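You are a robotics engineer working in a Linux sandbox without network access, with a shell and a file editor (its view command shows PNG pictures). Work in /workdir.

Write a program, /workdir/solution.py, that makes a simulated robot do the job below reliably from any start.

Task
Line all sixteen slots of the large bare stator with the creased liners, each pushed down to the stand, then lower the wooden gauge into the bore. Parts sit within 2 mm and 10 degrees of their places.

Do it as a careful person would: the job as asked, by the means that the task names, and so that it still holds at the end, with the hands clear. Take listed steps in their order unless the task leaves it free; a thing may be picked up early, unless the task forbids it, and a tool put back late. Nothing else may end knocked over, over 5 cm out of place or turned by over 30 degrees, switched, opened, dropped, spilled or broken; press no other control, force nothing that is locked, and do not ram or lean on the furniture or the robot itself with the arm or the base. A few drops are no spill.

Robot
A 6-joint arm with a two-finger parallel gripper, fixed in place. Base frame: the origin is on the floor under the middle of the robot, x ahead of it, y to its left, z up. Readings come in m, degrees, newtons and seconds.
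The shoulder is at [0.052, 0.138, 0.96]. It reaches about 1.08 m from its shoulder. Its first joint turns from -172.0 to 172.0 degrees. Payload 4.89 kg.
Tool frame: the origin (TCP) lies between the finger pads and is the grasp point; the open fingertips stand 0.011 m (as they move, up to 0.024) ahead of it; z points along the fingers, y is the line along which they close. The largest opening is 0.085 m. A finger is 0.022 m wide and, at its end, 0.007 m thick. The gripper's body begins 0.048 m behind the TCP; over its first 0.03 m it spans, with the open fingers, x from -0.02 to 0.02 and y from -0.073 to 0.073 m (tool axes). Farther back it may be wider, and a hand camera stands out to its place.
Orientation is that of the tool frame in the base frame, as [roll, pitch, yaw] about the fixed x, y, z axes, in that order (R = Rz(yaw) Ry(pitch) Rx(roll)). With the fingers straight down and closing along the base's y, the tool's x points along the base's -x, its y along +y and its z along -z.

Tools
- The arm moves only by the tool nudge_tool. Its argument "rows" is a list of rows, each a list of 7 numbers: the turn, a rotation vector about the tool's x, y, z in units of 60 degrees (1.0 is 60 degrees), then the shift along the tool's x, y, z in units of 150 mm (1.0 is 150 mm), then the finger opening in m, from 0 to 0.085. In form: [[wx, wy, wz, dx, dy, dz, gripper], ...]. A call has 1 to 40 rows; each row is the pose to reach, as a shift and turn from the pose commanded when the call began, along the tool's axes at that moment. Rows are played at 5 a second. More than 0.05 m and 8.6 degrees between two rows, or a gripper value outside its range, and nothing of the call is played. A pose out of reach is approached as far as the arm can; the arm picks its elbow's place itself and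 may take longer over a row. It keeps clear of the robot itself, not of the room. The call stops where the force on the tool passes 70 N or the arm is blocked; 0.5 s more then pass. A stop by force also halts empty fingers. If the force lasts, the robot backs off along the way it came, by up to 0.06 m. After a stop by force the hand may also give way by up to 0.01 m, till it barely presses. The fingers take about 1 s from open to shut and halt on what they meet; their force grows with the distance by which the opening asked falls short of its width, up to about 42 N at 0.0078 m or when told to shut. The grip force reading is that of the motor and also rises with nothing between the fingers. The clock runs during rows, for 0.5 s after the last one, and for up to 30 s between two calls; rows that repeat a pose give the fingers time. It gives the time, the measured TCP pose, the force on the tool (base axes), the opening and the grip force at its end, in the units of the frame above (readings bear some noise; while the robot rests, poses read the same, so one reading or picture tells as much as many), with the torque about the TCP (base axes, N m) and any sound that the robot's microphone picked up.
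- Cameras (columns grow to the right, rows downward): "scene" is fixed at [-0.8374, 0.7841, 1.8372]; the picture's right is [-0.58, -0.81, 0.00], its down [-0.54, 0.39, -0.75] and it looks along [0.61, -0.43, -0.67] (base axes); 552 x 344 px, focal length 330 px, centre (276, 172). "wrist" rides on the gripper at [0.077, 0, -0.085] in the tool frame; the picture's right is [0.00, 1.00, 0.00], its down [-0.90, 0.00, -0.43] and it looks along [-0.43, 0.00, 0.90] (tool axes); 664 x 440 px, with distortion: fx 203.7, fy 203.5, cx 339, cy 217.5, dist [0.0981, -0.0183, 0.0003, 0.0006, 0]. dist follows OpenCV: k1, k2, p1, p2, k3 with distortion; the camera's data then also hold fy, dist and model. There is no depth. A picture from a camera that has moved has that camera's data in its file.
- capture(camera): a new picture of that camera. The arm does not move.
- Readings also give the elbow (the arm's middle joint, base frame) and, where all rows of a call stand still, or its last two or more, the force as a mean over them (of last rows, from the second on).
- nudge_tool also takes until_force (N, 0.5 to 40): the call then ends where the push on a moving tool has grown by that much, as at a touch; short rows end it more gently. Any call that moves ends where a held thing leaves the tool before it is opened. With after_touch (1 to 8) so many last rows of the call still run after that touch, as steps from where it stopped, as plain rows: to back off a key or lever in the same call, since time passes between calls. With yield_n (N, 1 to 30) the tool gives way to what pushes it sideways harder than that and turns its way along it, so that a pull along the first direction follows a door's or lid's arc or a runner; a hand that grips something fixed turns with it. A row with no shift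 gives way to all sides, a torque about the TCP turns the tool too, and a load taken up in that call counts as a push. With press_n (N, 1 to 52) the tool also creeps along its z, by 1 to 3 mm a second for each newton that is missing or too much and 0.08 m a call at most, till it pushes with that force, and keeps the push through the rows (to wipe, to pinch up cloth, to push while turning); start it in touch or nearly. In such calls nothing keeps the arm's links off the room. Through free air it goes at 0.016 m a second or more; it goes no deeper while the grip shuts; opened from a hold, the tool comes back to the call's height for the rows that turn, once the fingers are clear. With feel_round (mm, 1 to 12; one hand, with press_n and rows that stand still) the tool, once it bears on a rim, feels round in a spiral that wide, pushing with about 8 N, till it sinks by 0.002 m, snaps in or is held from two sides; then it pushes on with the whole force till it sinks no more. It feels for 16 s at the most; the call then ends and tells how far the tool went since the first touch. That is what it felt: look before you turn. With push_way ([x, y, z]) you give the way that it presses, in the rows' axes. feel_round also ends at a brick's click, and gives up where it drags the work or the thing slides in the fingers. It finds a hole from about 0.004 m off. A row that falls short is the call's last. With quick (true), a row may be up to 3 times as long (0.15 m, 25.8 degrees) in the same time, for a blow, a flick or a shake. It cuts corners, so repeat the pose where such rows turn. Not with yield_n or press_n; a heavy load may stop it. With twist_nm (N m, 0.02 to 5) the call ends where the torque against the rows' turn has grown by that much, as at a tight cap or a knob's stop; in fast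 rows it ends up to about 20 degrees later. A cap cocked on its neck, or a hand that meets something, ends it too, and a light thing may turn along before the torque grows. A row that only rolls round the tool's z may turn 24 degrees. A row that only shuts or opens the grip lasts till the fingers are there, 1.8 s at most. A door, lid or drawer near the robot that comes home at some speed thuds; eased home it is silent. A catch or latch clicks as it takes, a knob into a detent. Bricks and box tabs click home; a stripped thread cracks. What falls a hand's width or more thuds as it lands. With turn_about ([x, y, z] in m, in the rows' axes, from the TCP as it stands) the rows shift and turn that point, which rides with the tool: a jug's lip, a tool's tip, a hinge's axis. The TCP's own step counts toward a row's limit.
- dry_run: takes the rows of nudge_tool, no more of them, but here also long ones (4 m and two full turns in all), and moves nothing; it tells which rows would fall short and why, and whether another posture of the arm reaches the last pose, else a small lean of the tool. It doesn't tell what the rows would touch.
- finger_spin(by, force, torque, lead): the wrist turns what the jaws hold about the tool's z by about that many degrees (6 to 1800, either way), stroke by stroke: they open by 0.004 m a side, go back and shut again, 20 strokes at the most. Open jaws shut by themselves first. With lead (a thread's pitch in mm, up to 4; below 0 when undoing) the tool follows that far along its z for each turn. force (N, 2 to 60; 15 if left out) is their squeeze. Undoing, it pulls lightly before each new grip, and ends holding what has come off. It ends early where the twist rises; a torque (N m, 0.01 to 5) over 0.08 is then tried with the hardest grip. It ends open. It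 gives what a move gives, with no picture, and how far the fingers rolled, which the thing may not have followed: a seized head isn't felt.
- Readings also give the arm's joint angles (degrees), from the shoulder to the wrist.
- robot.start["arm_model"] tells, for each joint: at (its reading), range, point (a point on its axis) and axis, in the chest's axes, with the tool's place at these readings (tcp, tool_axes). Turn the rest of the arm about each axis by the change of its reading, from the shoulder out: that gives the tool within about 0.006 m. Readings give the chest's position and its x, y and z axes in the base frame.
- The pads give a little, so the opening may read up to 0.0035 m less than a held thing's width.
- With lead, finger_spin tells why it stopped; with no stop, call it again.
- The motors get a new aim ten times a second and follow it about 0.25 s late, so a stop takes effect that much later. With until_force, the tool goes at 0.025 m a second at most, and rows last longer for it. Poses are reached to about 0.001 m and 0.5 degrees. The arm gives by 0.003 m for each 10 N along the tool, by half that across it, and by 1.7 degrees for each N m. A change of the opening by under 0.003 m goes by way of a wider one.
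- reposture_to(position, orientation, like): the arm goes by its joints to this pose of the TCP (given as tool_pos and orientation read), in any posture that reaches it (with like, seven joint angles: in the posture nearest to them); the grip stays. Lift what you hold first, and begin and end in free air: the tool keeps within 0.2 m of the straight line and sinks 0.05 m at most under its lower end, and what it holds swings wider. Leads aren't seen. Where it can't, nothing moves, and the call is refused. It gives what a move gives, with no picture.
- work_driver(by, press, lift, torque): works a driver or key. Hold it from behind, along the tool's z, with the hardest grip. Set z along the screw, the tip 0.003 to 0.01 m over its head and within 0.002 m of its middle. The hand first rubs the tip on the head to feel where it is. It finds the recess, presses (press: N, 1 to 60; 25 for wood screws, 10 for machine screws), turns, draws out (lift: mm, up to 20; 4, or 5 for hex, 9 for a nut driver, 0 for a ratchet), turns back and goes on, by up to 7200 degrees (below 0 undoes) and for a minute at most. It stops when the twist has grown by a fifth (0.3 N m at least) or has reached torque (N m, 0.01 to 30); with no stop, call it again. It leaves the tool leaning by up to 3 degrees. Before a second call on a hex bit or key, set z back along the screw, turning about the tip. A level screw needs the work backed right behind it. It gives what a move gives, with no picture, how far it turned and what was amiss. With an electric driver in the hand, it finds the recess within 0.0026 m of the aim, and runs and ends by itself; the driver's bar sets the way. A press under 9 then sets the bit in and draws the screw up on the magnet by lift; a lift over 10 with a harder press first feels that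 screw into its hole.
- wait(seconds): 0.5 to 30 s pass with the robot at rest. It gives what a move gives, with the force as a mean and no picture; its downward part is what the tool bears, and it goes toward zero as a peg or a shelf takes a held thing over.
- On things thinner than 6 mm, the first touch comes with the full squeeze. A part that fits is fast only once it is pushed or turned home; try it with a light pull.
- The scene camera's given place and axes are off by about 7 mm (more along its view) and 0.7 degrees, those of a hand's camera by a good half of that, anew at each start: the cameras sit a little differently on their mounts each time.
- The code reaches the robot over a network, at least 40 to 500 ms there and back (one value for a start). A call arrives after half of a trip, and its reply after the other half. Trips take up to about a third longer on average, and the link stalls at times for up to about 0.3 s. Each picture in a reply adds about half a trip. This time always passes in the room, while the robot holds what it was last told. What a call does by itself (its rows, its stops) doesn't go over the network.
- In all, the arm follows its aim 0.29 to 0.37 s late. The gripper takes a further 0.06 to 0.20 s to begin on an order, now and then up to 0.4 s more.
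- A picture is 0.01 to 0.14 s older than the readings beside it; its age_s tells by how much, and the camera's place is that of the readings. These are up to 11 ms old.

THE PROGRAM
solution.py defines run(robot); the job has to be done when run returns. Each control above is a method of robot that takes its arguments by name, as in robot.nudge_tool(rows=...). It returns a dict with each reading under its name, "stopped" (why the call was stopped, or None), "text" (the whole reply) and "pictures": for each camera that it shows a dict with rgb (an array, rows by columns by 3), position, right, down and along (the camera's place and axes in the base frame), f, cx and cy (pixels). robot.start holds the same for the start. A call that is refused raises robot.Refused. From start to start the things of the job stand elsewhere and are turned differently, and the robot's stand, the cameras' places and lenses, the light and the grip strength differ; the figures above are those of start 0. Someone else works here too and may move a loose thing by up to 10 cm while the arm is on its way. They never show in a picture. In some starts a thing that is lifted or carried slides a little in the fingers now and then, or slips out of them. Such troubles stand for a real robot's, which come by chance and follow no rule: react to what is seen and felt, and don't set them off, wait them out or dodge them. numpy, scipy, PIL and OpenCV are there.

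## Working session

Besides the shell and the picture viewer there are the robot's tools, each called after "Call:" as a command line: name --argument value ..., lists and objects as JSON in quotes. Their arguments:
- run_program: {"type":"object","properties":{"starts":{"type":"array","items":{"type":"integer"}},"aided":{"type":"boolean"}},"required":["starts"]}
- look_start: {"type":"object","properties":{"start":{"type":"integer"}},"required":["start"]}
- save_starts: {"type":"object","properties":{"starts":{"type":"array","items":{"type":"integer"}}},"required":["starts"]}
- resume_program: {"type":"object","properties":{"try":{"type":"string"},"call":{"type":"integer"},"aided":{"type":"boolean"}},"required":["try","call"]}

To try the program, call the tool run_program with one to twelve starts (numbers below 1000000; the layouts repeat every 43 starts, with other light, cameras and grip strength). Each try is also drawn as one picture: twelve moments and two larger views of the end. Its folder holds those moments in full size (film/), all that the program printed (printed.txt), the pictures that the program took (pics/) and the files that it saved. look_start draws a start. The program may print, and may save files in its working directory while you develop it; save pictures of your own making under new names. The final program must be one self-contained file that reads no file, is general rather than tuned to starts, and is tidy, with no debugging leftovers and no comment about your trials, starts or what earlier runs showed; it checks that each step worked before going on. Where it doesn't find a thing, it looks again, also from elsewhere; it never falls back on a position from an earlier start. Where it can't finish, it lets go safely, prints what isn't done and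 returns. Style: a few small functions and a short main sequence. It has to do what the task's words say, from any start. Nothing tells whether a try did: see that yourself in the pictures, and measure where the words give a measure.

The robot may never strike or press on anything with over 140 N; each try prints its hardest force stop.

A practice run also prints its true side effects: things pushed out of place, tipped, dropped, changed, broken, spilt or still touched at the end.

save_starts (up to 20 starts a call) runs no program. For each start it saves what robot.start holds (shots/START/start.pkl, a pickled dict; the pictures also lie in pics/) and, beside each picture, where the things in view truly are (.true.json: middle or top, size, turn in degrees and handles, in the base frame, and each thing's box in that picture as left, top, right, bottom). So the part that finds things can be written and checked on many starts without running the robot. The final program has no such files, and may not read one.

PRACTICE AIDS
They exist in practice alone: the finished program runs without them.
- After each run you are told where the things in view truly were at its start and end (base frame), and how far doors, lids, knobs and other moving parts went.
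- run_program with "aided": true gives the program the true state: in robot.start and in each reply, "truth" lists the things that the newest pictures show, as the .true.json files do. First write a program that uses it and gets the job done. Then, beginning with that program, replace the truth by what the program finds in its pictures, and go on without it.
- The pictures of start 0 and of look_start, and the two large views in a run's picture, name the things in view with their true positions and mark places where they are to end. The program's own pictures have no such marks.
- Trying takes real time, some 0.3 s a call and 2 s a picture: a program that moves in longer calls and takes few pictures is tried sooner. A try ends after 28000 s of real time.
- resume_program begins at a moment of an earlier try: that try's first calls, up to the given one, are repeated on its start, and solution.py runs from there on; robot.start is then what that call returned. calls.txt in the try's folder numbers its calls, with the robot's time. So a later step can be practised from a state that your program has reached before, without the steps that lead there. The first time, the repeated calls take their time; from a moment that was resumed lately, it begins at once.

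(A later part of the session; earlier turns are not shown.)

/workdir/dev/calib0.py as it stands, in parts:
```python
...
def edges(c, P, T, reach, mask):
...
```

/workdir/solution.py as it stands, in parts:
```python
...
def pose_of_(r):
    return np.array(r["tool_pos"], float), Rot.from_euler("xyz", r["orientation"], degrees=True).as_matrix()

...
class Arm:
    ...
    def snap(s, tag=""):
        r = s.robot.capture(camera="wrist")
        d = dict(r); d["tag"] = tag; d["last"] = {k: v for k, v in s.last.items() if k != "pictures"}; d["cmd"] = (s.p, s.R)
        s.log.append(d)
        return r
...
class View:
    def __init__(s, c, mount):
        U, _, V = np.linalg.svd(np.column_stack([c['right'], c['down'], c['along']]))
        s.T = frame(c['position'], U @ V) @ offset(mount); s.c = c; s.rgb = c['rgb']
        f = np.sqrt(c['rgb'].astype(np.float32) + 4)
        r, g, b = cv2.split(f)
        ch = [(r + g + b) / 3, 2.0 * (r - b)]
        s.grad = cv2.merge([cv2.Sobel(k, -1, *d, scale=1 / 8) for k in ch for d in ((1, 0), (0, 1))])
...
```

View /tmp/a.png

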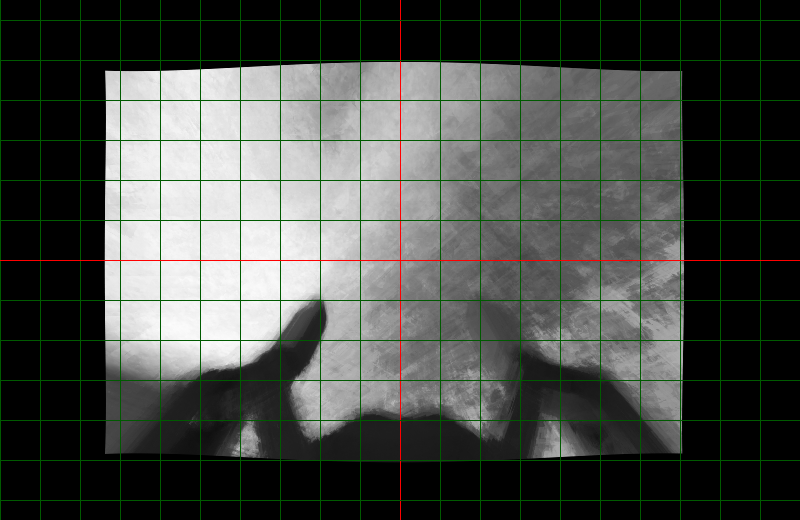

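```bash
mkdir -p /workdir/src && cd /workdir && cat > src/a_base.py <<'E'
"""Line the sixteen slots of the stator, then lower the gauge into its bore.

Poses are 4 x 4 matrices in the base frame. The frame of a liner has z along its length
and x from its slit to its round back; that of the stator lies in the middle of its top
face, with x pointing away from the robot.
"""
import cv2
import numpy as np
from scipy import ndimage
from scipy.optimize import least_squares
from scipy.signal import fftconvolve
from scipy.spatial import cKDTree
from scipy.spatial.transform import Rotation

MM, DEG = 0.001, np.pi / 180
UP = np.array([0.0, 0.0, 1.0])
SHOULDER = np.array([0.06, 0.0, 0.96])
CAMERA_X = 0.077
OPEN = 0.085
STATOR_HEIGHT = 0.061
RNG = np.random.default_rng(0)


# ---------------------------------------------------------------- geometry

def unit(v):
    return v / np.linalg.norm(v, axis=-1, keepdims=True)


def frame(position, axes=np.eye(3)):
    pose = np.zeros(np.broadcast_shapes(np.shape(position)[:-1], np.shape(axes)[:-2]) + (4, 4))
    pose[..., :3, :3], pose[..., :3, 3], pose[..., 3, 3] = axes, position, 1
    return pose


def offset(steps):
    """Poses from rows of a shift and a rotation vector."""
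    steps = np.asarray(steps, float)
    return frame(steps[..., :3], Rotation.from_rotvec(steps[..., 3:]).as_matrix())


def shift(x=0.0, y=0.0, z=0.0):
    return frame(np.array([x, y, z]))


def turn(axis, angle):
    return frame(np.zeros(3), Rotation.from_euler(axis, angle).as_matrix())


def apply(pose, points):
    return points @ np.swapaxes(pose[..., :3, :3], -1, -2) + pose[..., None, :3, 3]


def mirrored(half_mm):
    half = np.array(half_mm) * MM
    return np.r_[half, half[-2::-1] * [1, -1]]


inv = np.linalg.inv
DOWN = turn("x", np.pi)


# ---------------------------------------------------------------- arm

def wrist(position, along):
    """How far the arm is stretched, and the tool's x axis with the last joint at zero."""
    w = position - 0.242 * along - SHOULDER
    swing = np.arctan2(w[1], w[0]) - np.arcsin(min(0.134 / np.hypot(w[0], w[1]), 1))
    side = np.array([-np.sin(swing), np.cos(swing), 0])
    link = unit(np.cross(along, side))
    return np.linalg.norm(w - 0.1 * link - (w @ side) * side), -link


def roll_of(tool):
    zero = wrist(tool[:3, 3], tool[:3, 2])[1]
    return np.arctan2(tool[:3, 0] @ np.cross(tool[:3, 2], zero), tool[:3, 0] @ zero)


def rolled(position, along, roll):
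    """The tool pose that points along a direction with the last joint at an angle."""
    zero = wrist(position, along)[1]
    return frame(position, np.c_[zero, np.cross(along, zero), along]) @ turn("z", roll)


def in_reach(tool):
    return wrist(tool[:3, 3], tool[:3, 2])[0] < 0.808 and abs(roll_of(tool)) < 168 * DEG


def pulled_in(tool):
    """The nearest pose toward the robot that the arm reaches."""
    inward = unit((SHOULDER - tool[:3, 3]) * [1, 1, 0])
    while wrist(tool[:3, 3], tool[:3, 2])[0] > 0.80:
        tool = frame(0.005 * inward) @ tool
    return rolled(tool[:3, 3], tool[:3, 2], np.clip(roll_of(tool), -165 * DEG, 165 * DEG))


def path(start, goal, step):
    """Poses along a straight line, on which the last joint stays within its range."""
    ends = [np.r_[p[:3, 3], p[:3, 2], roll_of(p)] for p in (start, goal)]
    count = max(1, int(np.ceil(np.linalg.norm(goal[:3, 3] - start[:3, 3]) / step)))
    while True:
        poses = np.array([rolled(k[:3], unit(k[3:6]), k[6]) for k in np.linspace(*ends, count + 1)])
        turns = Rotation.from_matrix((inv(poses[:-1]) @ poses[1:])[:, :3, :3]).magnitude()
        if turns.max() < 8.3 * DEG:
            return poses[1:]
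        count += 1


def pose_in(reply):
    axes = Rotation.from_euler("xyz", reply["orientation"], degrees=True).as_matrix()
    return frame(np.array(reply["tool_pos"]), axes)


class Arm:
    """Moves the tool to poses in the base frame and takes the hand camera's pictures."""

    def __init__(self, robot):
        self.robot, self.reply = robot, robot.start
        self.aim, self.samples = self.pose, 1
        self.opening = OPEN
        self.mount = np.zeros(6)

    @property
    def pose(self):
        return pose_in(self.reply)

    def move(self, goal=None, opening=None, step=0.045, rest=1, **guards):
        """Go straight to a pose; tells whether the tool got there without a stop."""
        self.opening = self.opening if opening is None else opening
        poses = list(path(self.aim, self.aim if goal is None else goal, step))
        poses += poses[-1:] * rest
        while poses:
            part, poses = np.array(poses[:20]), poses[20:]
            steps = inv(self.aim) @ part
            turns = Rotation.from_matrix(steps[:, :3, :3]).as_rotvec(degrees=True)
            rows = np.c_[turns / 60, steps[:, :3, 3] / 0.15, np.full(len(part), self.opening)]
            self.reply = self.robot.nudge_tool(rows=rows.tolist(), **guards)
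            error = inv(part[-1]) @ self.pose
            error = np.r_[error[:3, 3], Rotation.from_matrix(error[:3, :3]).as_rotvec()]
            if self.reply["stopped"] or np.abs(error / np.repeat([5 * MM, 3 * DEG], 3)).max() > 1:
                self.aim, self.samples = self.pose, 1
                return False
            # A stop leaves the commanded pose uncertain; the readings since then settle it.
            self.samples += 1
            self.aim = part[-1] @ offset(error / self.samples * (not guards))
        return True

    def look(self):
        return View(self.robot.capture(camera="wrist")["pictures"]["wrist"], self.mount)


# ---------------------------------------------------------------- pictures

class View:
    """A picture, its camera and its edges."""

    def __init__(self, picture, mount=np.zeros(6)):
        self.picture, self.rgb = picture, picture["rgb"]
        u, _, v = np.linalg.svd(np.c_[picture["right"], picture["down"], picture["along"]])
        self.nominal = frame(np.array(picture["position"]), u @ v)
        self.pose = self.nominal @ offset(mount)
        r, g, b = cv2.split(np.sqrt(self.rgb.astype(np.float32) + 4))
        self.edges = cv2.merge([cv2.Sobel(channel, -1, *way, scale=1 / 8)
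                                for channel in ((r + g + b) / 3, 2 * (r - b)) for way in ((1, 0), (0, 1))])

    def lens(self, points):
        """Pixels of points given in the camera's frame."""
        c = self.picture
        k1, k2, p1, p2 = map(float, c.get("dist", np.zeros(4))[:4])
        depth = np.maximum(points[..., 2], MM)
        x, y = points[..., 0] / depth, points[..., 1] / depth
        r2 = np.minimum(x * x + y * y, 4)
        gain = 1 + r2 * (k1 + k2 * r2) + 2 * (p1 * y + p2 * x)
        return np.stack([c["f"] * (x * gain + p2 * r2) + c["cx"],
                         c.get("fy", c["f"]) * (y * gain + p1 * r2) + c["cy"]], -1)

    def pixels(self, points):
        return self.lens((points - self.pose[:3, 3]) @ self.pose[:3, :3])

    def sample(self, image, points):
        return cv2.remap(image, self.pixels(points).astype(np.float32), None, cv2.INTER_LINEAR)


def past_fingers(points):
    """Whether the hand camera sees points, given in its frame, past the open gripper."""
    depth = np.maximum(points[..., 2], MM)
    x, y = np.abs(points[..., 0]) / depth, points[..., 1] / depth
    skyline = np.interp(x, [0.28, 0.29, 0.5, 0.75, 1.1, 1.5], [0.66, 0.08, 0.08, 0.42, 0.48, 0.95])
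    return (x < 1.4) & (y > -0.92) & (y < skyline)


class Outline:
    """The edges of a thing, as points with directions in its own frame."""

    def __init__(self, segments, spacing):
        self.points, self.ways, self.index = [], [], []
        for index, (a, b) in enumerate(segments):
            count = int(np.ceil(np.linalg.norm(b - a) / spacing))
            self.points += [a + (b - a) * (k + 0.5) / count for k in range(count)]
            self.ways += [(b - a) / count] * count
            self.index += [index] * count
        self.points, self.ways = np.float32(self.points), np.float32(self.ways)

    def seen_from(self, eyes):
        return np.ones((len(eyes), len(self.points)), bool)

    def match(self, views, poses, held=False):
        """For each pose, how well the outline lies on edges of the pictures, from 0 to 1."""
        total, length = 0, 1e-6
        for view in views:
            local = (inv(view.pose) @ poses).astype(np.float32)
            seen = self.seen_from(inv(local)[:, :3, 3])
            used = seen.any(0)
            points = apply(local, self.points[used])
            pixels = view.lens(points)
            way = view.lens(apply(local, (self.points + self.ways)[used])) - pixels
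            size = np.hypot(way[..., 0], way[..., 1]) + 1e-6
            g = cv2.remap(view.edges, pixels, None, cv2.INTER_CUBIC)
            gx, gy, wx, wy = g[..., 0::2], g[..., 1::2], way[..., :1], way[..., 1:]
            across, along = (np.hypot(k[..., 0], k[..., 1]) for k in (gx * wy - gy * wx, gx * wx + gy * wy))
            edge = np.maximum(across - 0.5 * along, 0) / size
            weight = size * seen[:, used] * (held or past_fingers(points))
            total, length = total + (weight * edge / (edge + 0.6)).sum(1), length + weight.sum(1)
        return total / length


def search(score, guess, spread, prior=0.003, count=300, rounds=12):
    """The best pose near a guess, by the cross-entropy method, and its score."""
    spread = np.asarray(spread, float)
    mean, cover = np.zeros(6), np.eye(6)
    for k in range(rounds):
        steps = RNG.multivariate_normal(mean, cover, count * (1 if k else 3), method="eigh") * (spread > 0)
        merit = score(guess @ offset(steps * spread)) - prior * (steps ** 2).sum(1)
        best = steps[np.argsort(-merit)[:count // 10]]
        mean, cover = best.mean(0), 0.3 * cover + 0.7 * np.cov(best.T)
    pose = guess @ offset(mean * spread)
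    return pose, float(score(pose[None])[0])


def fit(outline, views, guess, mm, degrees, held=False, **options):
    spread = np.r_[np.multiply(mm, MM), np.multiply(degrees, DEG)]
    return search(lambda poses: outline.match(views, poses, held), guess, spread, **options)


def chain(corners, z=0.0):
    corners = np.c_[corners, np.full(len(corners), z)]
    return list(zip(corners[:-1], corners[1:]))


def arc(radius, start, stop, count):
    angles = np.linspace(start, stop, count + 1)
    return radius * np.c_[np.cos(angles), np.sin(angles)]


E
cat > src/b_stator.py <<'E'
# ---------------------------------------------------------------- stator

SLOT = mirrored([(48.2, 5.2), (59.4, 7.15), (63.0, 6.19), (65.6, 3.58), (66.55, 0)])
TOOTH = chain(SLOT) + chain(arc(0.044, 4 * DEG, 18.5 * DEG, 2))
SLOT_TURNS = [turn("z", k * np.pi / 8) for k in range(16)]
STATOR = Outline([apply(t, np.array(edge)) for t in SLOT_TURNS for edge in TOOTH], 6 * MM)


def find_ring(view, middle, reach, step):
    """The strongest ring of sixteen marks at the stator's height: pose and score."""
    axis = np.arange(-reach, reach, step)
    grid = np.dstack([*np.meshgrid(axis, axis), np.zeros((len(axis),) * 2)]) + middle
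    image = np.log(view.sample(cv2.cvtColor(view.rgb, cv2.COLOR_RGB2GRAY), grid).astype(np.float32) + 10)
    image -= cv2.GaussianBlur(image, (0, 0), 0.008 / step)
    x, y = np.meshgrid(*[np.arange(-int(0.075 / step), int(0.075 / step) + 1) * step] * 2)
    ring = np.exp(-0.5 * ((np.hypot(x, y) - 0.059) / 0.005) ** 2)
    ring /= ring.sum()
    wave = fftconvolve(image, ring * np.exp(16j * np.arctan2(y, x)), "same")
    score = np.abs(wave) / np.sqrt(fftconvolve(image ** 2, ring, "same") + 1e-3)
    best = np.unravel_index(score.argmax(), score.shape)
    return frame(grid[best]) @ turn("z", np.angle(-wave[best]) / 16), score[best]


def over(point, height, roll=0.0, lean=0.0, ahead=0.0):
    """The pose, within reach, from which the camera looks down on a point."""
    tool = rolled(point + height * UP, -UP, roll)
    return pulled_in(tool @ turn("y", lean) @ shift(x=ahead - CAMERA_X))


def find_stator(arm):
    """Find the ring of slots in the scene picture, or else by sweeping round with the hand."""
    level = np.array([*SHOULDER[:2], 0.80])
    scene = View(arm.robot.capture(camera="scene")["pictures"]["scene"])
    guesses = [find_ring(scene, level, 1.0, 3 * MM)[0][:3, 3]]
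    guesses += [level + [*xy, 0] for xy in arc(0.7, -100 * DEG, 120 * DEG, 11)]
    for guess in guesses:
        arm.move(over(guess, 0.22, ahead=0.03), OPEN)
        stator, score = find_ring(arm.look(), guess, 0.25, 2 * MM)
        if score > 0.45:
            return stator
    raise Unfinished("the stator was not found")


def squared(view, stator):
    """Turn the stator's frame by whole slots till its four bright bolts are on the diagonals."""
    outward = (stator[:3, 3] - SHOULDER) * [1, 1, 0]
    bolts = np.array([[(x + dx, y + dy, 4 * MM) for dx in (-MM, MM) for dy in (-MM, MM)]
                      for x in (-0.069, 0.069) for y in (-0.069, 0.069)])
    ways = sorted((stator @ t for t in SLOT_TURNS), key=lambda way: -way[:3, 0] @ outward)[:4]
    return max(ways, key=lambda way: np.sort(view.sample(view.rgb[..., 2], apply(way, bolts)).mean(1))[1:3].sum())


def calibrate(arm, stator):
    """Look at the stator from all round; solve for its pose and for the camera's mount."""
    views = []
    for roll, lean, height in [(0, 0, 0.10), (-75, 20, 0.07), (-150, 0, 0.07), (-150, -20, 0.10), (-75, -20, 0.10),
                               (0, -20, 0.07), (0, 20, 0.07), (75, 0, 0.07), (150, 20, 0.10), (150, -20, 0.07)]:
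        arm.move(over(stator[:3, 3], height, roll * DEG, lean * DEG, ahead=0.03))
        views.append(arm.look())
    marks = np.c_[arc(0.055, 0, 1.5 * np.pi, 3), np.zeros(4)]
    rings = [max((find_ring(view, stator[:3, 3] + z * UP, 0.11, 2 * MM) for z in (-0.008, 0, 0.008)),
                 key=lambda found: found[1])[0] for view in views]
    sightings = [frame(ring[:3, 3], stator[:3, :3]) for ring in rings]
    for spread in (1.5, 0.6, 0.3):
        fits = [fit(STATOR, [view], seen, [spread, spread, 2 * spread], [spread] * 3)
                for view, seen in zip(views, sightings)]
        pixels = [view.pixels(apply(seen, marks)) for view, (seen, _) in zip(views, fits)]

        def errors(x):
            points = apply(stator @ offset([*x[6:9], 0, 0, x[9]]), marks)
            misses = [view.lens(apply(inv(view.nominal @ offset(x[:6])), points)) - target
                      for view, target in zip(views, pixels)]
            return np.r_[np.ravel(misses), x[:3] / 0.03, x[3:6] / 0.05]

        solved = least_squares(errors, np.r_[arm.mount, np.zeros(4)], loss="soft_l1", f_scale=0.2, x_scale=0.01)
        arm.mount, stator = solved.x[:6], stator @ offset([*solved.x[6:9], 0, 0, solved.x[9]])
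        for view in views:
            view.pose = view.nominal @ offset(arm.mount)
        sightings = [stator] * len(views)
        log("calibrate", spread, np.median(np.abs(solved.fun)), arm.mount * 1000, stator[:3, 3] * 1000, [f[1] for f in fits])
    if np.median(np.abs(solved.fun)) > 0.5:
        raise Unfinished("the views of the stator do not agree")
    return squared(views[0], stator)


class Unfinished(Exception):
    """The job cannot be carried on."""


E
cat > dev/logger.py <<'E'

# ==== dev harness
import pickle, time
np.set_printoptions(precision=2, suppress=True, linewidth=220)
LOG, TAG = [], [""]
_f = [None]
def _fmt(v):
    if isinstance(v, np.ndarray) and v.shape == (4, 4):
        return "<%s z%s x%s>" % ((v[:3, 3] * 1000).round(1), v[:3, 2].round(3), v[:3, 0].round(2))
    if isinstance(v, (float, np.floating)): return "%.3f" % v
    if isinstance(v, (list, tuple)): return "[" + " ".join(_fmt(k) for k in v) + "]"
    return str(v)
CALLS = [0]
def log(*a):
    if _f[0] is None: _f[0] = open("log.txt", "w")
    _f[0].write("c%d p%d " % (CALLS[0], len(LOG)) + " ".join(_fmt(v) for v in a) + "\n"); _f[0].flush()
class Spy:
    def __init__(s, robot): s.r = robot; s.start = robot.start; s.Refused = robot.Refused; s.last = robot.start
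    def capture(s, camera):
        CALLS[0] += 1
        r = s.r.capture(camera=camera)
        if camera == "wrist":
            p = dict(r["pictures"]["wrist"]); p["png"] = cv2.imencode(".png", p.pop("rgb"))[1]
            LOG.append(dict(picture=p, truth=r.get("truth"), tag=TAG[0], call=CALLS[0], last={k: v for k, v in s.last.items() if k not in ("pictures", "truth")}))
        return r
    def __getattr__(s, name):
        def call(**kw):
            CALLS[0] += 1
            s.last = r = getattr(s.r, name)(**kw)
            if r["stopped"] or "out of reach" in r["text"] or "sound" in r["text"]: log("  reply:", r["stopped"], "|", [l for l in r["text"].split("\n") if "reach" in l or "sound" in l])
            return r
        return call
KEEP = {}
_run = run
def run(robot):
    t = time.process_time()
    try: _run(Spy(robot))
    finally:
        log("cpu", time.process_time() - t)
        pickle.dump(dict(log=LOG, **KEEP), open("log.pkl", "wb"))
E
cat > /tmp/e.py <<'E'
def run(robot):
    arm = Arm(robot)
    TAG[0] = "find"; stator = find_stator(arm)
    TAG[0] = "cal"; stator = calibrate(arm, stator)
    KEEP.update(stator=stator, mount=arm.mount); log("stator", stator)
    TAG[0] = "survey"
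    for u, vs in ((-0.21, np.linspace(-0.36, 0.36, 19)), (-0.04, np.linspace(0.36, -0.36, 19))):
        for v in vs:
            arm.move(pulled_in(stator @ shift(u + CAMERA_X, v, 0.105) @ turn("z", np.pi) @ DOWN), rest=1)
            arm.look()
E
cat src/a_base.py src/b_stator.py /tmp/e.py dev/logger.py > solution.py; python3 -c "import solution"
```

```text
(no output)
```

Call:
run_program --starts '[26,0]' --aided true

```text
start 26: the program ran to its end; ended at 90 s after 99 calls; force stops 0; side effects: none; picture: runs/012_start26/film.png
truly, at the start (base frame, m): creased slot liner middle [0.248, 0.529, 0.765], turned 139.0 degrees; creased slot liner middle [0.235, 0.479, 0.765], turned -1.0 degrees; creased slot liner middle [0.15, 0.566, 0.75], turned 64.0 degrees; creased slot liner middle [0.22, 0.503, 0.746], turned 168.0 degrees; creased slot liner middle [0.083, 0.643, 0.779], turned 84.0 degrees; creased slot liner middle [0.275, 0.463, 0.765], turned -120.0 degrees; creased slot liner middle [0.047, 0.563, 0.765], turned -22.0 degrees; creased slot liner middle [0.267, 0.741, 0.765], turned -1.0 degrees; creased slot liner middle [0.198, 0.554, 0.765], turned -109.0 degrees; creased slot liner middle [0.291, 0.32, 0.765], turned -137.0 degrees; creased slot liner middle [0.421, 0.467, 0.779], turned -6.0 degrees; creased slot liner middle [0.247, 0.398, 0.749], turned 96.0 degrees; creased slot liner middle [0.183, 0.463, 0.765], turned -97.0 degrees; creased slot liner middle [0.412, 0.324, 0.765], turned -35.0 degrees; creased slot liner middle [0.564, 0.462, 0.765], turned -158.0 degrees; creased slot liner middle [0.142, 0.518, 0.75], turned -177.0 degrees
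truly, at the end (base frame, m): creased slot liner middle [0.248, 0.529, 0.765], turned 139.0 degrees; creased slot liner middle [0.15, 0.566, 0.75], turned 64.0 degrees; creased slot liner middle [0.22, 0.503, 0.746], turned 168.0 degrees; creased slot liner middle [0.083, 0.643, 0.779], turned 84.0 degrees; creased slot liner middle [0.275, 0.463, 0.765], turned -120.0 degrees; creased slot liner middle [0.047, 0.563, 0.765], turned -22.0 degrees; creased slot liner middle [0.267, 0.741, 0.765], turned -1.0 degrees; creased slot liner middle [0.198, 0.554, 0.765], turned -109.0 degrees; creased slot liner middle [0.291, 0.32, 0.765], turned -137.0 degrees; creased slot liner middle [0.421, 0.467, 0.779], turned -6.0 degrees; creased slot liner middle [0.247, 0.398, 0.749], turned 96.0 degrees; creased slot liner middle [0.183, 0.463, 0.765], turned -97.0 degrees; creased slot liner middle [0.564, 0.462, 0.765], turned -158.0 degrees; creased slot liner middle [0.142, 0.518, 0.75], turned -177.0 degrees; wooden bore gauge middle [0.516, 0.531, 0.777], turned -124.0 degrees; address label middle [0.624, 0.377, 0.815], turned -45.0 degrees

start 0: the program ran to its end; ended at 128 s after 99 calls; force stops 0; side effects: none; picture: runs/012_start0/film.png
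truly, at the start (base frame, m): creased slot liner middle [0.333, 0.834, 0.765], turned 120.0 degrees; creased slot liner middle [0.332, 0.909, 0.765], turned -56.0 degrees; creased slot liner middle [0.372, 0.846, 0.765], turned 13.0 degrees; creased slot liner middle [0.217, 0.859, 0.746], turned -110.0 degrees; creased slot liner middle [0.347, 0.639, 0.765], turned 50.0 degrees; creased slot liner middle [0.298, 0.607, 0.765], turned -117.0 degrees; creased slot liner middle [0.366, 0.573, 0.765], turned 129.0 degrees; creased slot liner middle [0.407, 0.559, 0.765], turned -43.0 degrees; creased slot liner middle [0.242, 0.607, 0.765], turned 109.0 degrees; creased slot liner middle [0.599, 0.524, 0.765], turned 39.0 degrees; creased slot liner middle [0.429, 0.511, 0.779], turned -177.0 degrees; creased slot liner middle [0.458, 0.58, 0.758], turned -140.0 degrees; creased slot liner middle [0.536, 0.448, 0.765], turned 145.0 degrees; creased slot liner middle [0.48, 0.365, 0.765], turned -82.0 degrees; creased slot liner middle [0.705, 0.606, 0.765], turned 173.0 degrees; creased slot liner middle [0.357, 0.488, 0.765], turned -107.0 degrees
truly, at the end (base frame, m): creased slot liner middle [0.333, 0.834, 0.765], turned 120.0 degrees; creased slot liner middle [0.332, 0.909, 0.765], turned -56.0 degrees; creased slot liner middle [0.372, 0.846, 0.765], turned 13.0 degrees; creased slot liner middle [0.217, 0.859, 0.746], turned -110.0 degrees; creased slot liner middle [0.347, 0.639, 0.765], turned 50.0 degrees; creased slot liner middle [0.298, 0.607, 0.765], turned -117.0 degrees; creased slot liner middle [0.366, 0.573, 0.765], turned 129.0 degrees; creased slot liner middle [0.407, 0.559, 0.765], turned -43.0 degrees; creased slot liner middle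 [0.242, 0.607, 0.765], turned 109.0 degrees; creased slot liner middle [0.599, 0.524, 0.765], turned 39.0 degrees; creased slot liner middle [0.458, 0.58, 0.758], turned -140.0 degrees; creased slot liner middle [0.536, 0.448, 0.765], turned 145.0 degrees; creased slot liner middle [0.48, 0.365, 0.765], turned -82.0 degrees; creased slot liner middle [0.705, 0.606, 0.765], turned 173.0 degrees; creased slot liner middle [0.357, 0.488, 0.765], turned -107.0 degrees; wooden bore gauge middle [0.62, 0.65, 0.777], turned 127.0 degrees
```

```bash
cd /workdir; cat runs/012_start26/log.txt runs/012_start0/log.txt; ls -la runs/012_start0 | head; du -sh runs; df -h /workdir | tail -1; python3 -c "
import pickle
D=pickle.load(open('runs/012_start0/log.pkl','rb'))
seen={}
for l in D['log']:
    for t in l['truth'] or []:
        if 'liner' not in t['name']: seen[t['name']+str(t.get('centre'))]=t
for t in seen.values(): print({k:v for k,v in t.items() if k!='box'})
"
```

```text
c23 p11 calibrate 1.500 0.143 [-6.38  2.84  7.57 -2.95  2.19 -5.59] [334.72 610.29 800.96] [0.646 0.700 0.689 0.652 0.647 0.579 0.651 0.648 0.673 0.697]
c23 p11 calibrate 0.600 0.097 [-6.49  3.06  8.13 -0.77  3.09 -5.33] [334.62 610.22 800.93] [0.663 0.701 0.690 0.655 0.649 0.649 0.652 0.648 0.680 0.699]
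c23 p11 calibrate 0.300 0.069 [-6.54  3.12  8.19 -0.26  3.41 -5.33] [334.61 610.21 800.96] [0.662 0.701 0.689 0.654 0.648 0.649 0.652 0.648 0.680 0.698]
c23 p11 stator <[334.6 610.2 801. ] z[0. 0. 1.] x[0.71 0.71 0.  ]>
c99 p49 cpu 5.464
c23 p11 calibrate 1.500 0.128 [ 2.49 -3.06 -9.08 -7.73  6.48 -6.45] [440.45 716.26 801.49] [0.745 0.765 0.762 0.734 0.733 0.741 0.722 0.757 0.762 0.763]
c23 p11 calibrate 0.600 0.106 [ 2.48 -3.22 -9.01 -8.45  6.6  -6.64] [440.46 716.26 801.49] [0.745 0.765 0.762 0.735 0.734 0.741 0.720 0.757 0.762 0.764]
c23 p11 calibrate 0.300 0.085 [ 2.49 -3.28 -9.   -8.76  6.52 -6.67] [440.46 716.25 801.49] [0.745 0.765 0.762 0.735 0.734 0.741 0.720 0.757 0.762 0.764]
c23 p11 stator <[440.5 716.3 801.5] z[0. 0. 1.] x[0.71 0.71 0.  ]>
c99 p49 cpu 4.475
total 21300
drwxr-xr-x  4 agent agent     4096 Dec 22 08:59 .
drwxr-xr-x 16 agent agent     4096 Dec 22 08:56 ..
-rw-r--r--  1 agent agent     1943 Jan  1  1970 calls.txt
drwxr-xr-x  2 agent agent     4096 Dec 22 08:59 film
-rw-r--r--  1 agent agent  1867662 Jan  1  1970 film.png
-rw-r--r--  1 agent agent 19898114 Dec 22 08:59 log.pkl
-rw-r--r--  1 agent agent      544 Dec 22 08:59 log.txt
drwxr-xr-x  2 agent agent     4096 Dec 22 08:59 pics
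-rw-r--r--  1 agent agent        0 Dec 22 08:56 printed.txt
325M	runs
/dev/vda        252G  1.8G   80G   3% /
{'name': 'wooden bore gauge', 'centre': [0.62, 0.65, 0.777], 'size': [0.087, 0.087, 0.074], 'yaw': 127.0, 'tilt': 0, 'foot_top_z': [0.74, 0.814]}
{'name': 'large bare stator', 'centre': [0.441, 0.716, 0.772], 'size': [0.184, 0.184, 0.065], 'yaw': -45.0, 'tilt': 0, 'foot_top_z': [0.74, 0.805]}
{'name': 'leaflet', 'centre': [0.616, 0.899, 0.873], 'size': [0.42, 0.193, 0.265], 'yaw': -44.0, 'tilt': 0, 'foot_top_z': [0.74, 1.005]}
{'name': 'address label', 'centre': [0.73, 0.483, 0.815], 'size': [0.076, 0.114, 0.0], 'yaw': -45.0, 'tilt': 0, 'foot_top_z': [0.814, 0.816]}
{'name': 'scrap tray', 'centre': [0.105, 0.996, 0.756], 'size': [0.11, 0.09, 0.032], 'yaw': -45.0, 'tilt': 0, 'foot_top_z': [0.74, 0.772]}
{'name': 'worn shaft seal', 'centre': [0.006, 0.94, 0.749], 'size': [0.025, 0.025, 0.012], 'yaw': 135.0, 'tilt': 0, 'foot_top_z': [0.743, 0.755]}
{'name': 'seal card', 'centre': [0.002, 0.936, 0.741], 'size': [0.06, 0.06, 0.003], 'yaw': -45.0, 'tilt': 0, 'foot_top_z': [0.74, 0.743]}
{'name': 'wing nut', 'centre': [-0.046, 1.04, 0.86], 'size': [0.027, 0.024, 0.02], 'yaw': -45.0, 'tilt': 0, 'foot_top_z': [0.85, 0.87]}
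```

```bash
cd /workdir; cat > dev/util.py <<'E'
import sys, os, pickle, time, glob
os.environ["OMP_NUM_THREADS"] = "1"
import numpy as np, cv2
np.set_printoptions(precision=2, suppress=True, linewidth=220)
def source(*names):
    import types
    m = types.ModuleType("sol"); m.log = lambda *a: None
    for n in names or sorted(os.path.basename(f) for f in glob.glob("/workdir/src/*.py")):
        exec(compile(open("/workdir/src/" + n).read(), "/workdir/src/" + n, "exec"), m.__dict__)
    return m
def load(S, run):
    D = pickle.load(open("/workdir/runs/%s/log.pkl" % run, "rb"))
    def view(i):
        p = dict(D["log"][i]["picture"]); p["rgb"] = cv2.imdecode(p["png"], 1)
        return S.View(p, D["mount"])
    D["view"] = view
    return D
def truth(D, idx=None):
    seen = {}
    for i, l in enumerate(D["log"]):
        if idx is not None and i not in idx: continue
        for t in l["truth"] or []:
            if not any(k["name"] == t["name"] and np.linalg.norm(np.subtract(k["centre"], t["centre"])) < 0.004 for k in seen.values()): seen[len(seen)] = t
    return list(seen.values())
def sheet(ims, n, path="/tmp/a.png"):
    ims = list(ims)
    while len(ims) % n: ims.append(ims[0] * 0)
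    cv2.imwrite(path, np.vstack([np.hstack(ims[i:i + n]) for i in range(0, len(ims), n)]))
E
cat > dev/st1.py <<'E'
sys_path=__import__('sys').path.insert(0,'/workdir/dev')
from util import *
S=source('a_base.py','b_stator.py'); unit=S.unit; UP=S.UP
def stereo(a, b, bench, block=3, F=240):
    base = b.pose[:3,3]-a.pose[:3,3]; x=unit(base); y=unit(np.cross(-UP,x)); axes=np.c_[x,y,np.cross(x,y)]
    col,row=np.meshgrid(np.arange(-330,330),np.arange(-200,200))
    rays=np.dstack([col/F,row/F,np.ones(col.shape)])@axes.T
    h=a.pose[2,3]-bench; fb=F*np.linalg.norm(base); low=int(fb/(h+0.04)); n=int(np.ceil((fb/(h-0.13)-low)/16)*16)
    ims=[];ok=[]
    for v in (a,b):
        ims.append(v.sample(np.uint8(np.sqrt(v.rgb*255.0)),v.pose[:3,3]+rays)); ok.append(S.past_fingers(rays@v.pose[:3,:3]))
    m=cv2.StereoSGBM_create(low,n,block,P1=8*3*block**2,P2=48*3*block**2,disp12MaxDiff=1,preFilterCap=31,uniquenessRatio=10,speckleWindowSize=30,speckleRange=1,mode=cv2.STEREO_SGBM_MODE_HH)
    d=m.compute(*ims)/16
    good=(d>low)&ok[0]&np.take_along_axis(ok[1],np.clip(col+330-d.astype(int),0,659),1)
    P=a.pose[:3,3]+rays*(fb/np.maximum(d,1))[...,None]
    return P,good,ims[0]
if __name__=='__main__':
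    D=load(S,sys.argv[1]); idx=[i for i,l in enumerate(D['log']) if l['tag']=='survey']; V=[D['view'](i) for i in idx]
    out=[]
    for i,j in ((8,9),(8,10),(27,28),(12,13)):
        t=time.time(); P,good,im=stereo(V[i],V[j],0.74); print(time.time()-t)
        c=cv2.applyColorMap(np.uint8(np.clip((P[...,2]-0.73)/0.09,0,1)*255),cv2.COLORMAP_TURBO); c[~good]=0
        out+=[im[...,::-1],c]
    sheet(out,2)
E
python3 dev/st1.py 012_start26
```

```text
0.2058408260345459
0.21439027786254883
0.13538265228271484
0.1184377670288086
```

View /tmp/a.png

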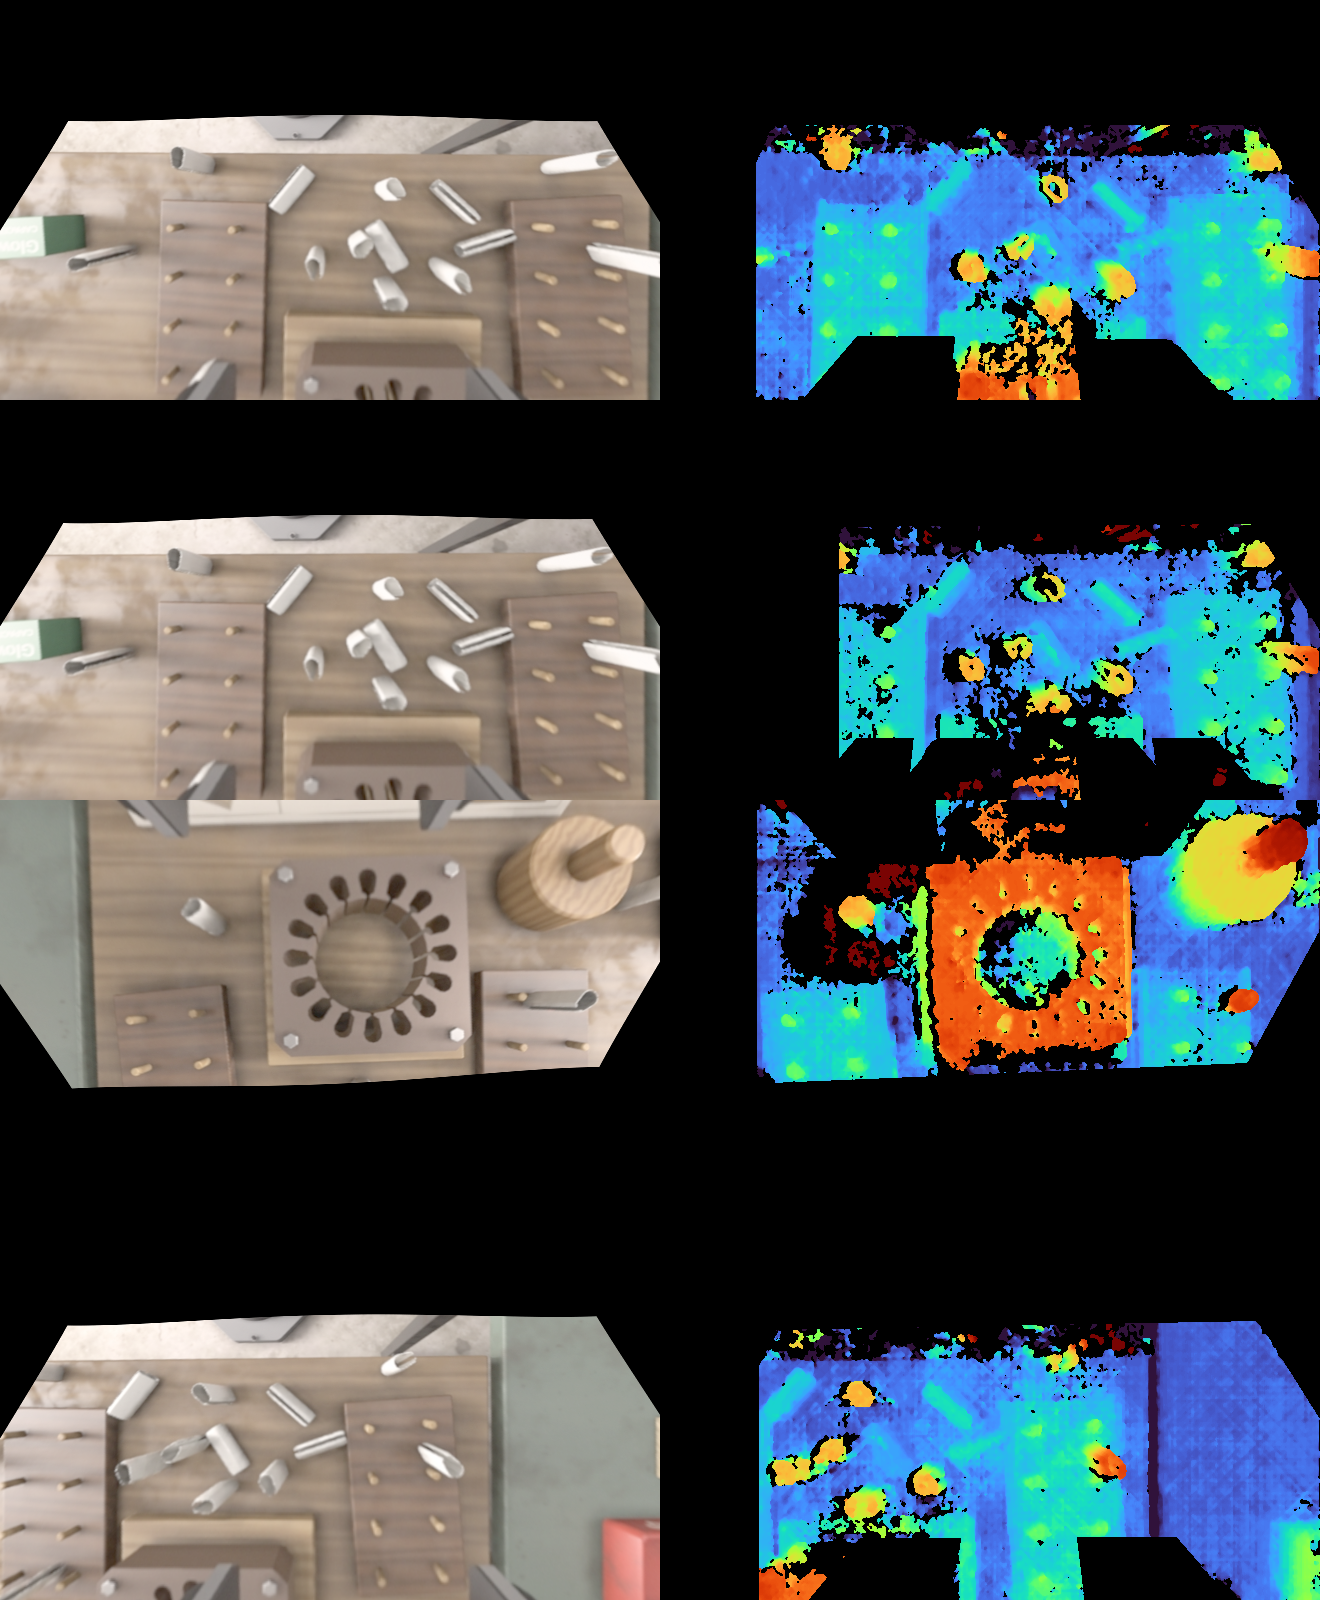

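```bash
cd /workdir; cat > /tmp/e.py <<'E'
def run(robot):
    arm = Arm(robot)
    TAG[0] = "find"; stator = find_stator(arm)
    TAG[0] = "cal"; stator = calibrate(arm, stator)
    KEEP.update(stator=stator, mount=arm.mount); log("stator", stator)
    TAG[0] = "survey"
    for u, vs in ((-0.22, np.linspace(-0.38, 0.38, 20)), (-0.05, np.linspace(0.38, -0.38, 20))):
        for k, v in enumerate(vs):
            arm.move(pulled_in(stator @ shift(u + CAMERA_X, v, 0.105) @ turn("z", np.pi) @ DOWN @ shift(0.0)) @ shift(0.03 * (k % 2)), rest=1)
            arm.look()
E
cat src/a_base.py src/b_stator.py /tmp/e.py dev/logger.py > solution.py
python3 - <<'E'
import json,glob
for s in range(43):
    T=json.load(open('/workdir/shots/%d/pics/000_scene.true.json'%s))['things']
    L=[t for t in T if 'liner' in t['name']]
    print(s,len(L),'lie',sum(t['tilt']>75 for t in L),'lean',[t['tilt'] for t in L if 3<t['tilt']<=75],'rmax %.2f'%max(((t['centre'][0]-0.06)**2+t['centre'][1]**2)**.5 for t in L), end=' | ' if s%2==0 else '\n')
E
```

```text
0 16 lie 1 lean [59] rmax 0.95 | 1 16 lie 1 lean [] rmax 0.99
2 16 lie 3 lean [] rmax 0.98 | 3 16 lie 0 lean [] rmax 0.85
4 16 lie 0 lean [] rmax 0.96 | 5 15 lie 0 lean [52] rmax 0.85
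6 16 lie 1 lean [] rmax 0.88 | 7 16 lie 0 lean [] rmax 0.86
8 15 lie 2 lean [] rmax 0.94 | 9 16 lie 1 lean [] rmax 0.89
10 16 lie 0 lean [] rmax 0.92 | 11 16 lie 2 lean [] rmax 0.95
12 16 lie 2 lean [] rmax 0.94 | 13 15 lie 0 lean [] rmax 0.91
14 16 lie 1 lean [] rmax 0.93 | 15 16 lie 0 lean [] rmax 0.94
16 15 lie 0 lean [] rmax 0.87 | 17 16 lie 1 lean [] rmax 0.87
18 16 lie 3 lean [] rmax 0.91 | 19 16 lie 0 lean [] rmax 0.94
20 16 lie 2 lean [] rmax 0.85 | 21 16 lie 2 lean [65] rmax 0.97
22 15 lie 2 lean [] rmax 0.84 | 23 16 lie 0 lean [] rmax 0.91
24 16 lie 0 lean [] rmax 0.94 | 25 15 lie 0 lean [] rmax 0.83
26 16 lie 4 lean [] rmax 0.77 | 27 16 lie 0 lean [] rmax 0.81
28 16 lie 0 lean [37] rmax 0.88 | 29 16 lie 0 lean [] rmax 0.97
30 16 lie 0 lean [] rmax 0.92 | 31 16 lie 0 lean [] rmax 0.98
32 16 lie 1 lean [] rmax 0.70 | 33 16 lie 0 lean [] rmax 0.89
34 16 lie 2 lean [] rmax 0.89 | 35 16 lie 2 lean [] rmax 0.87
36 16 lie 0 lean [] rmax 0.97 | 37 16 lie 1 lean [] rmax 0.94
38 16 lie 0 lean [] rmax 0.95 | 39 16 lie 1 lean [] rmax 0.94
40 16 lie 0 lean [] rmax 0.88 | 41 16 lie 1 lean [] rmax 0.98
42 15 lie 1 lean [] rmax 0.95 | 
```

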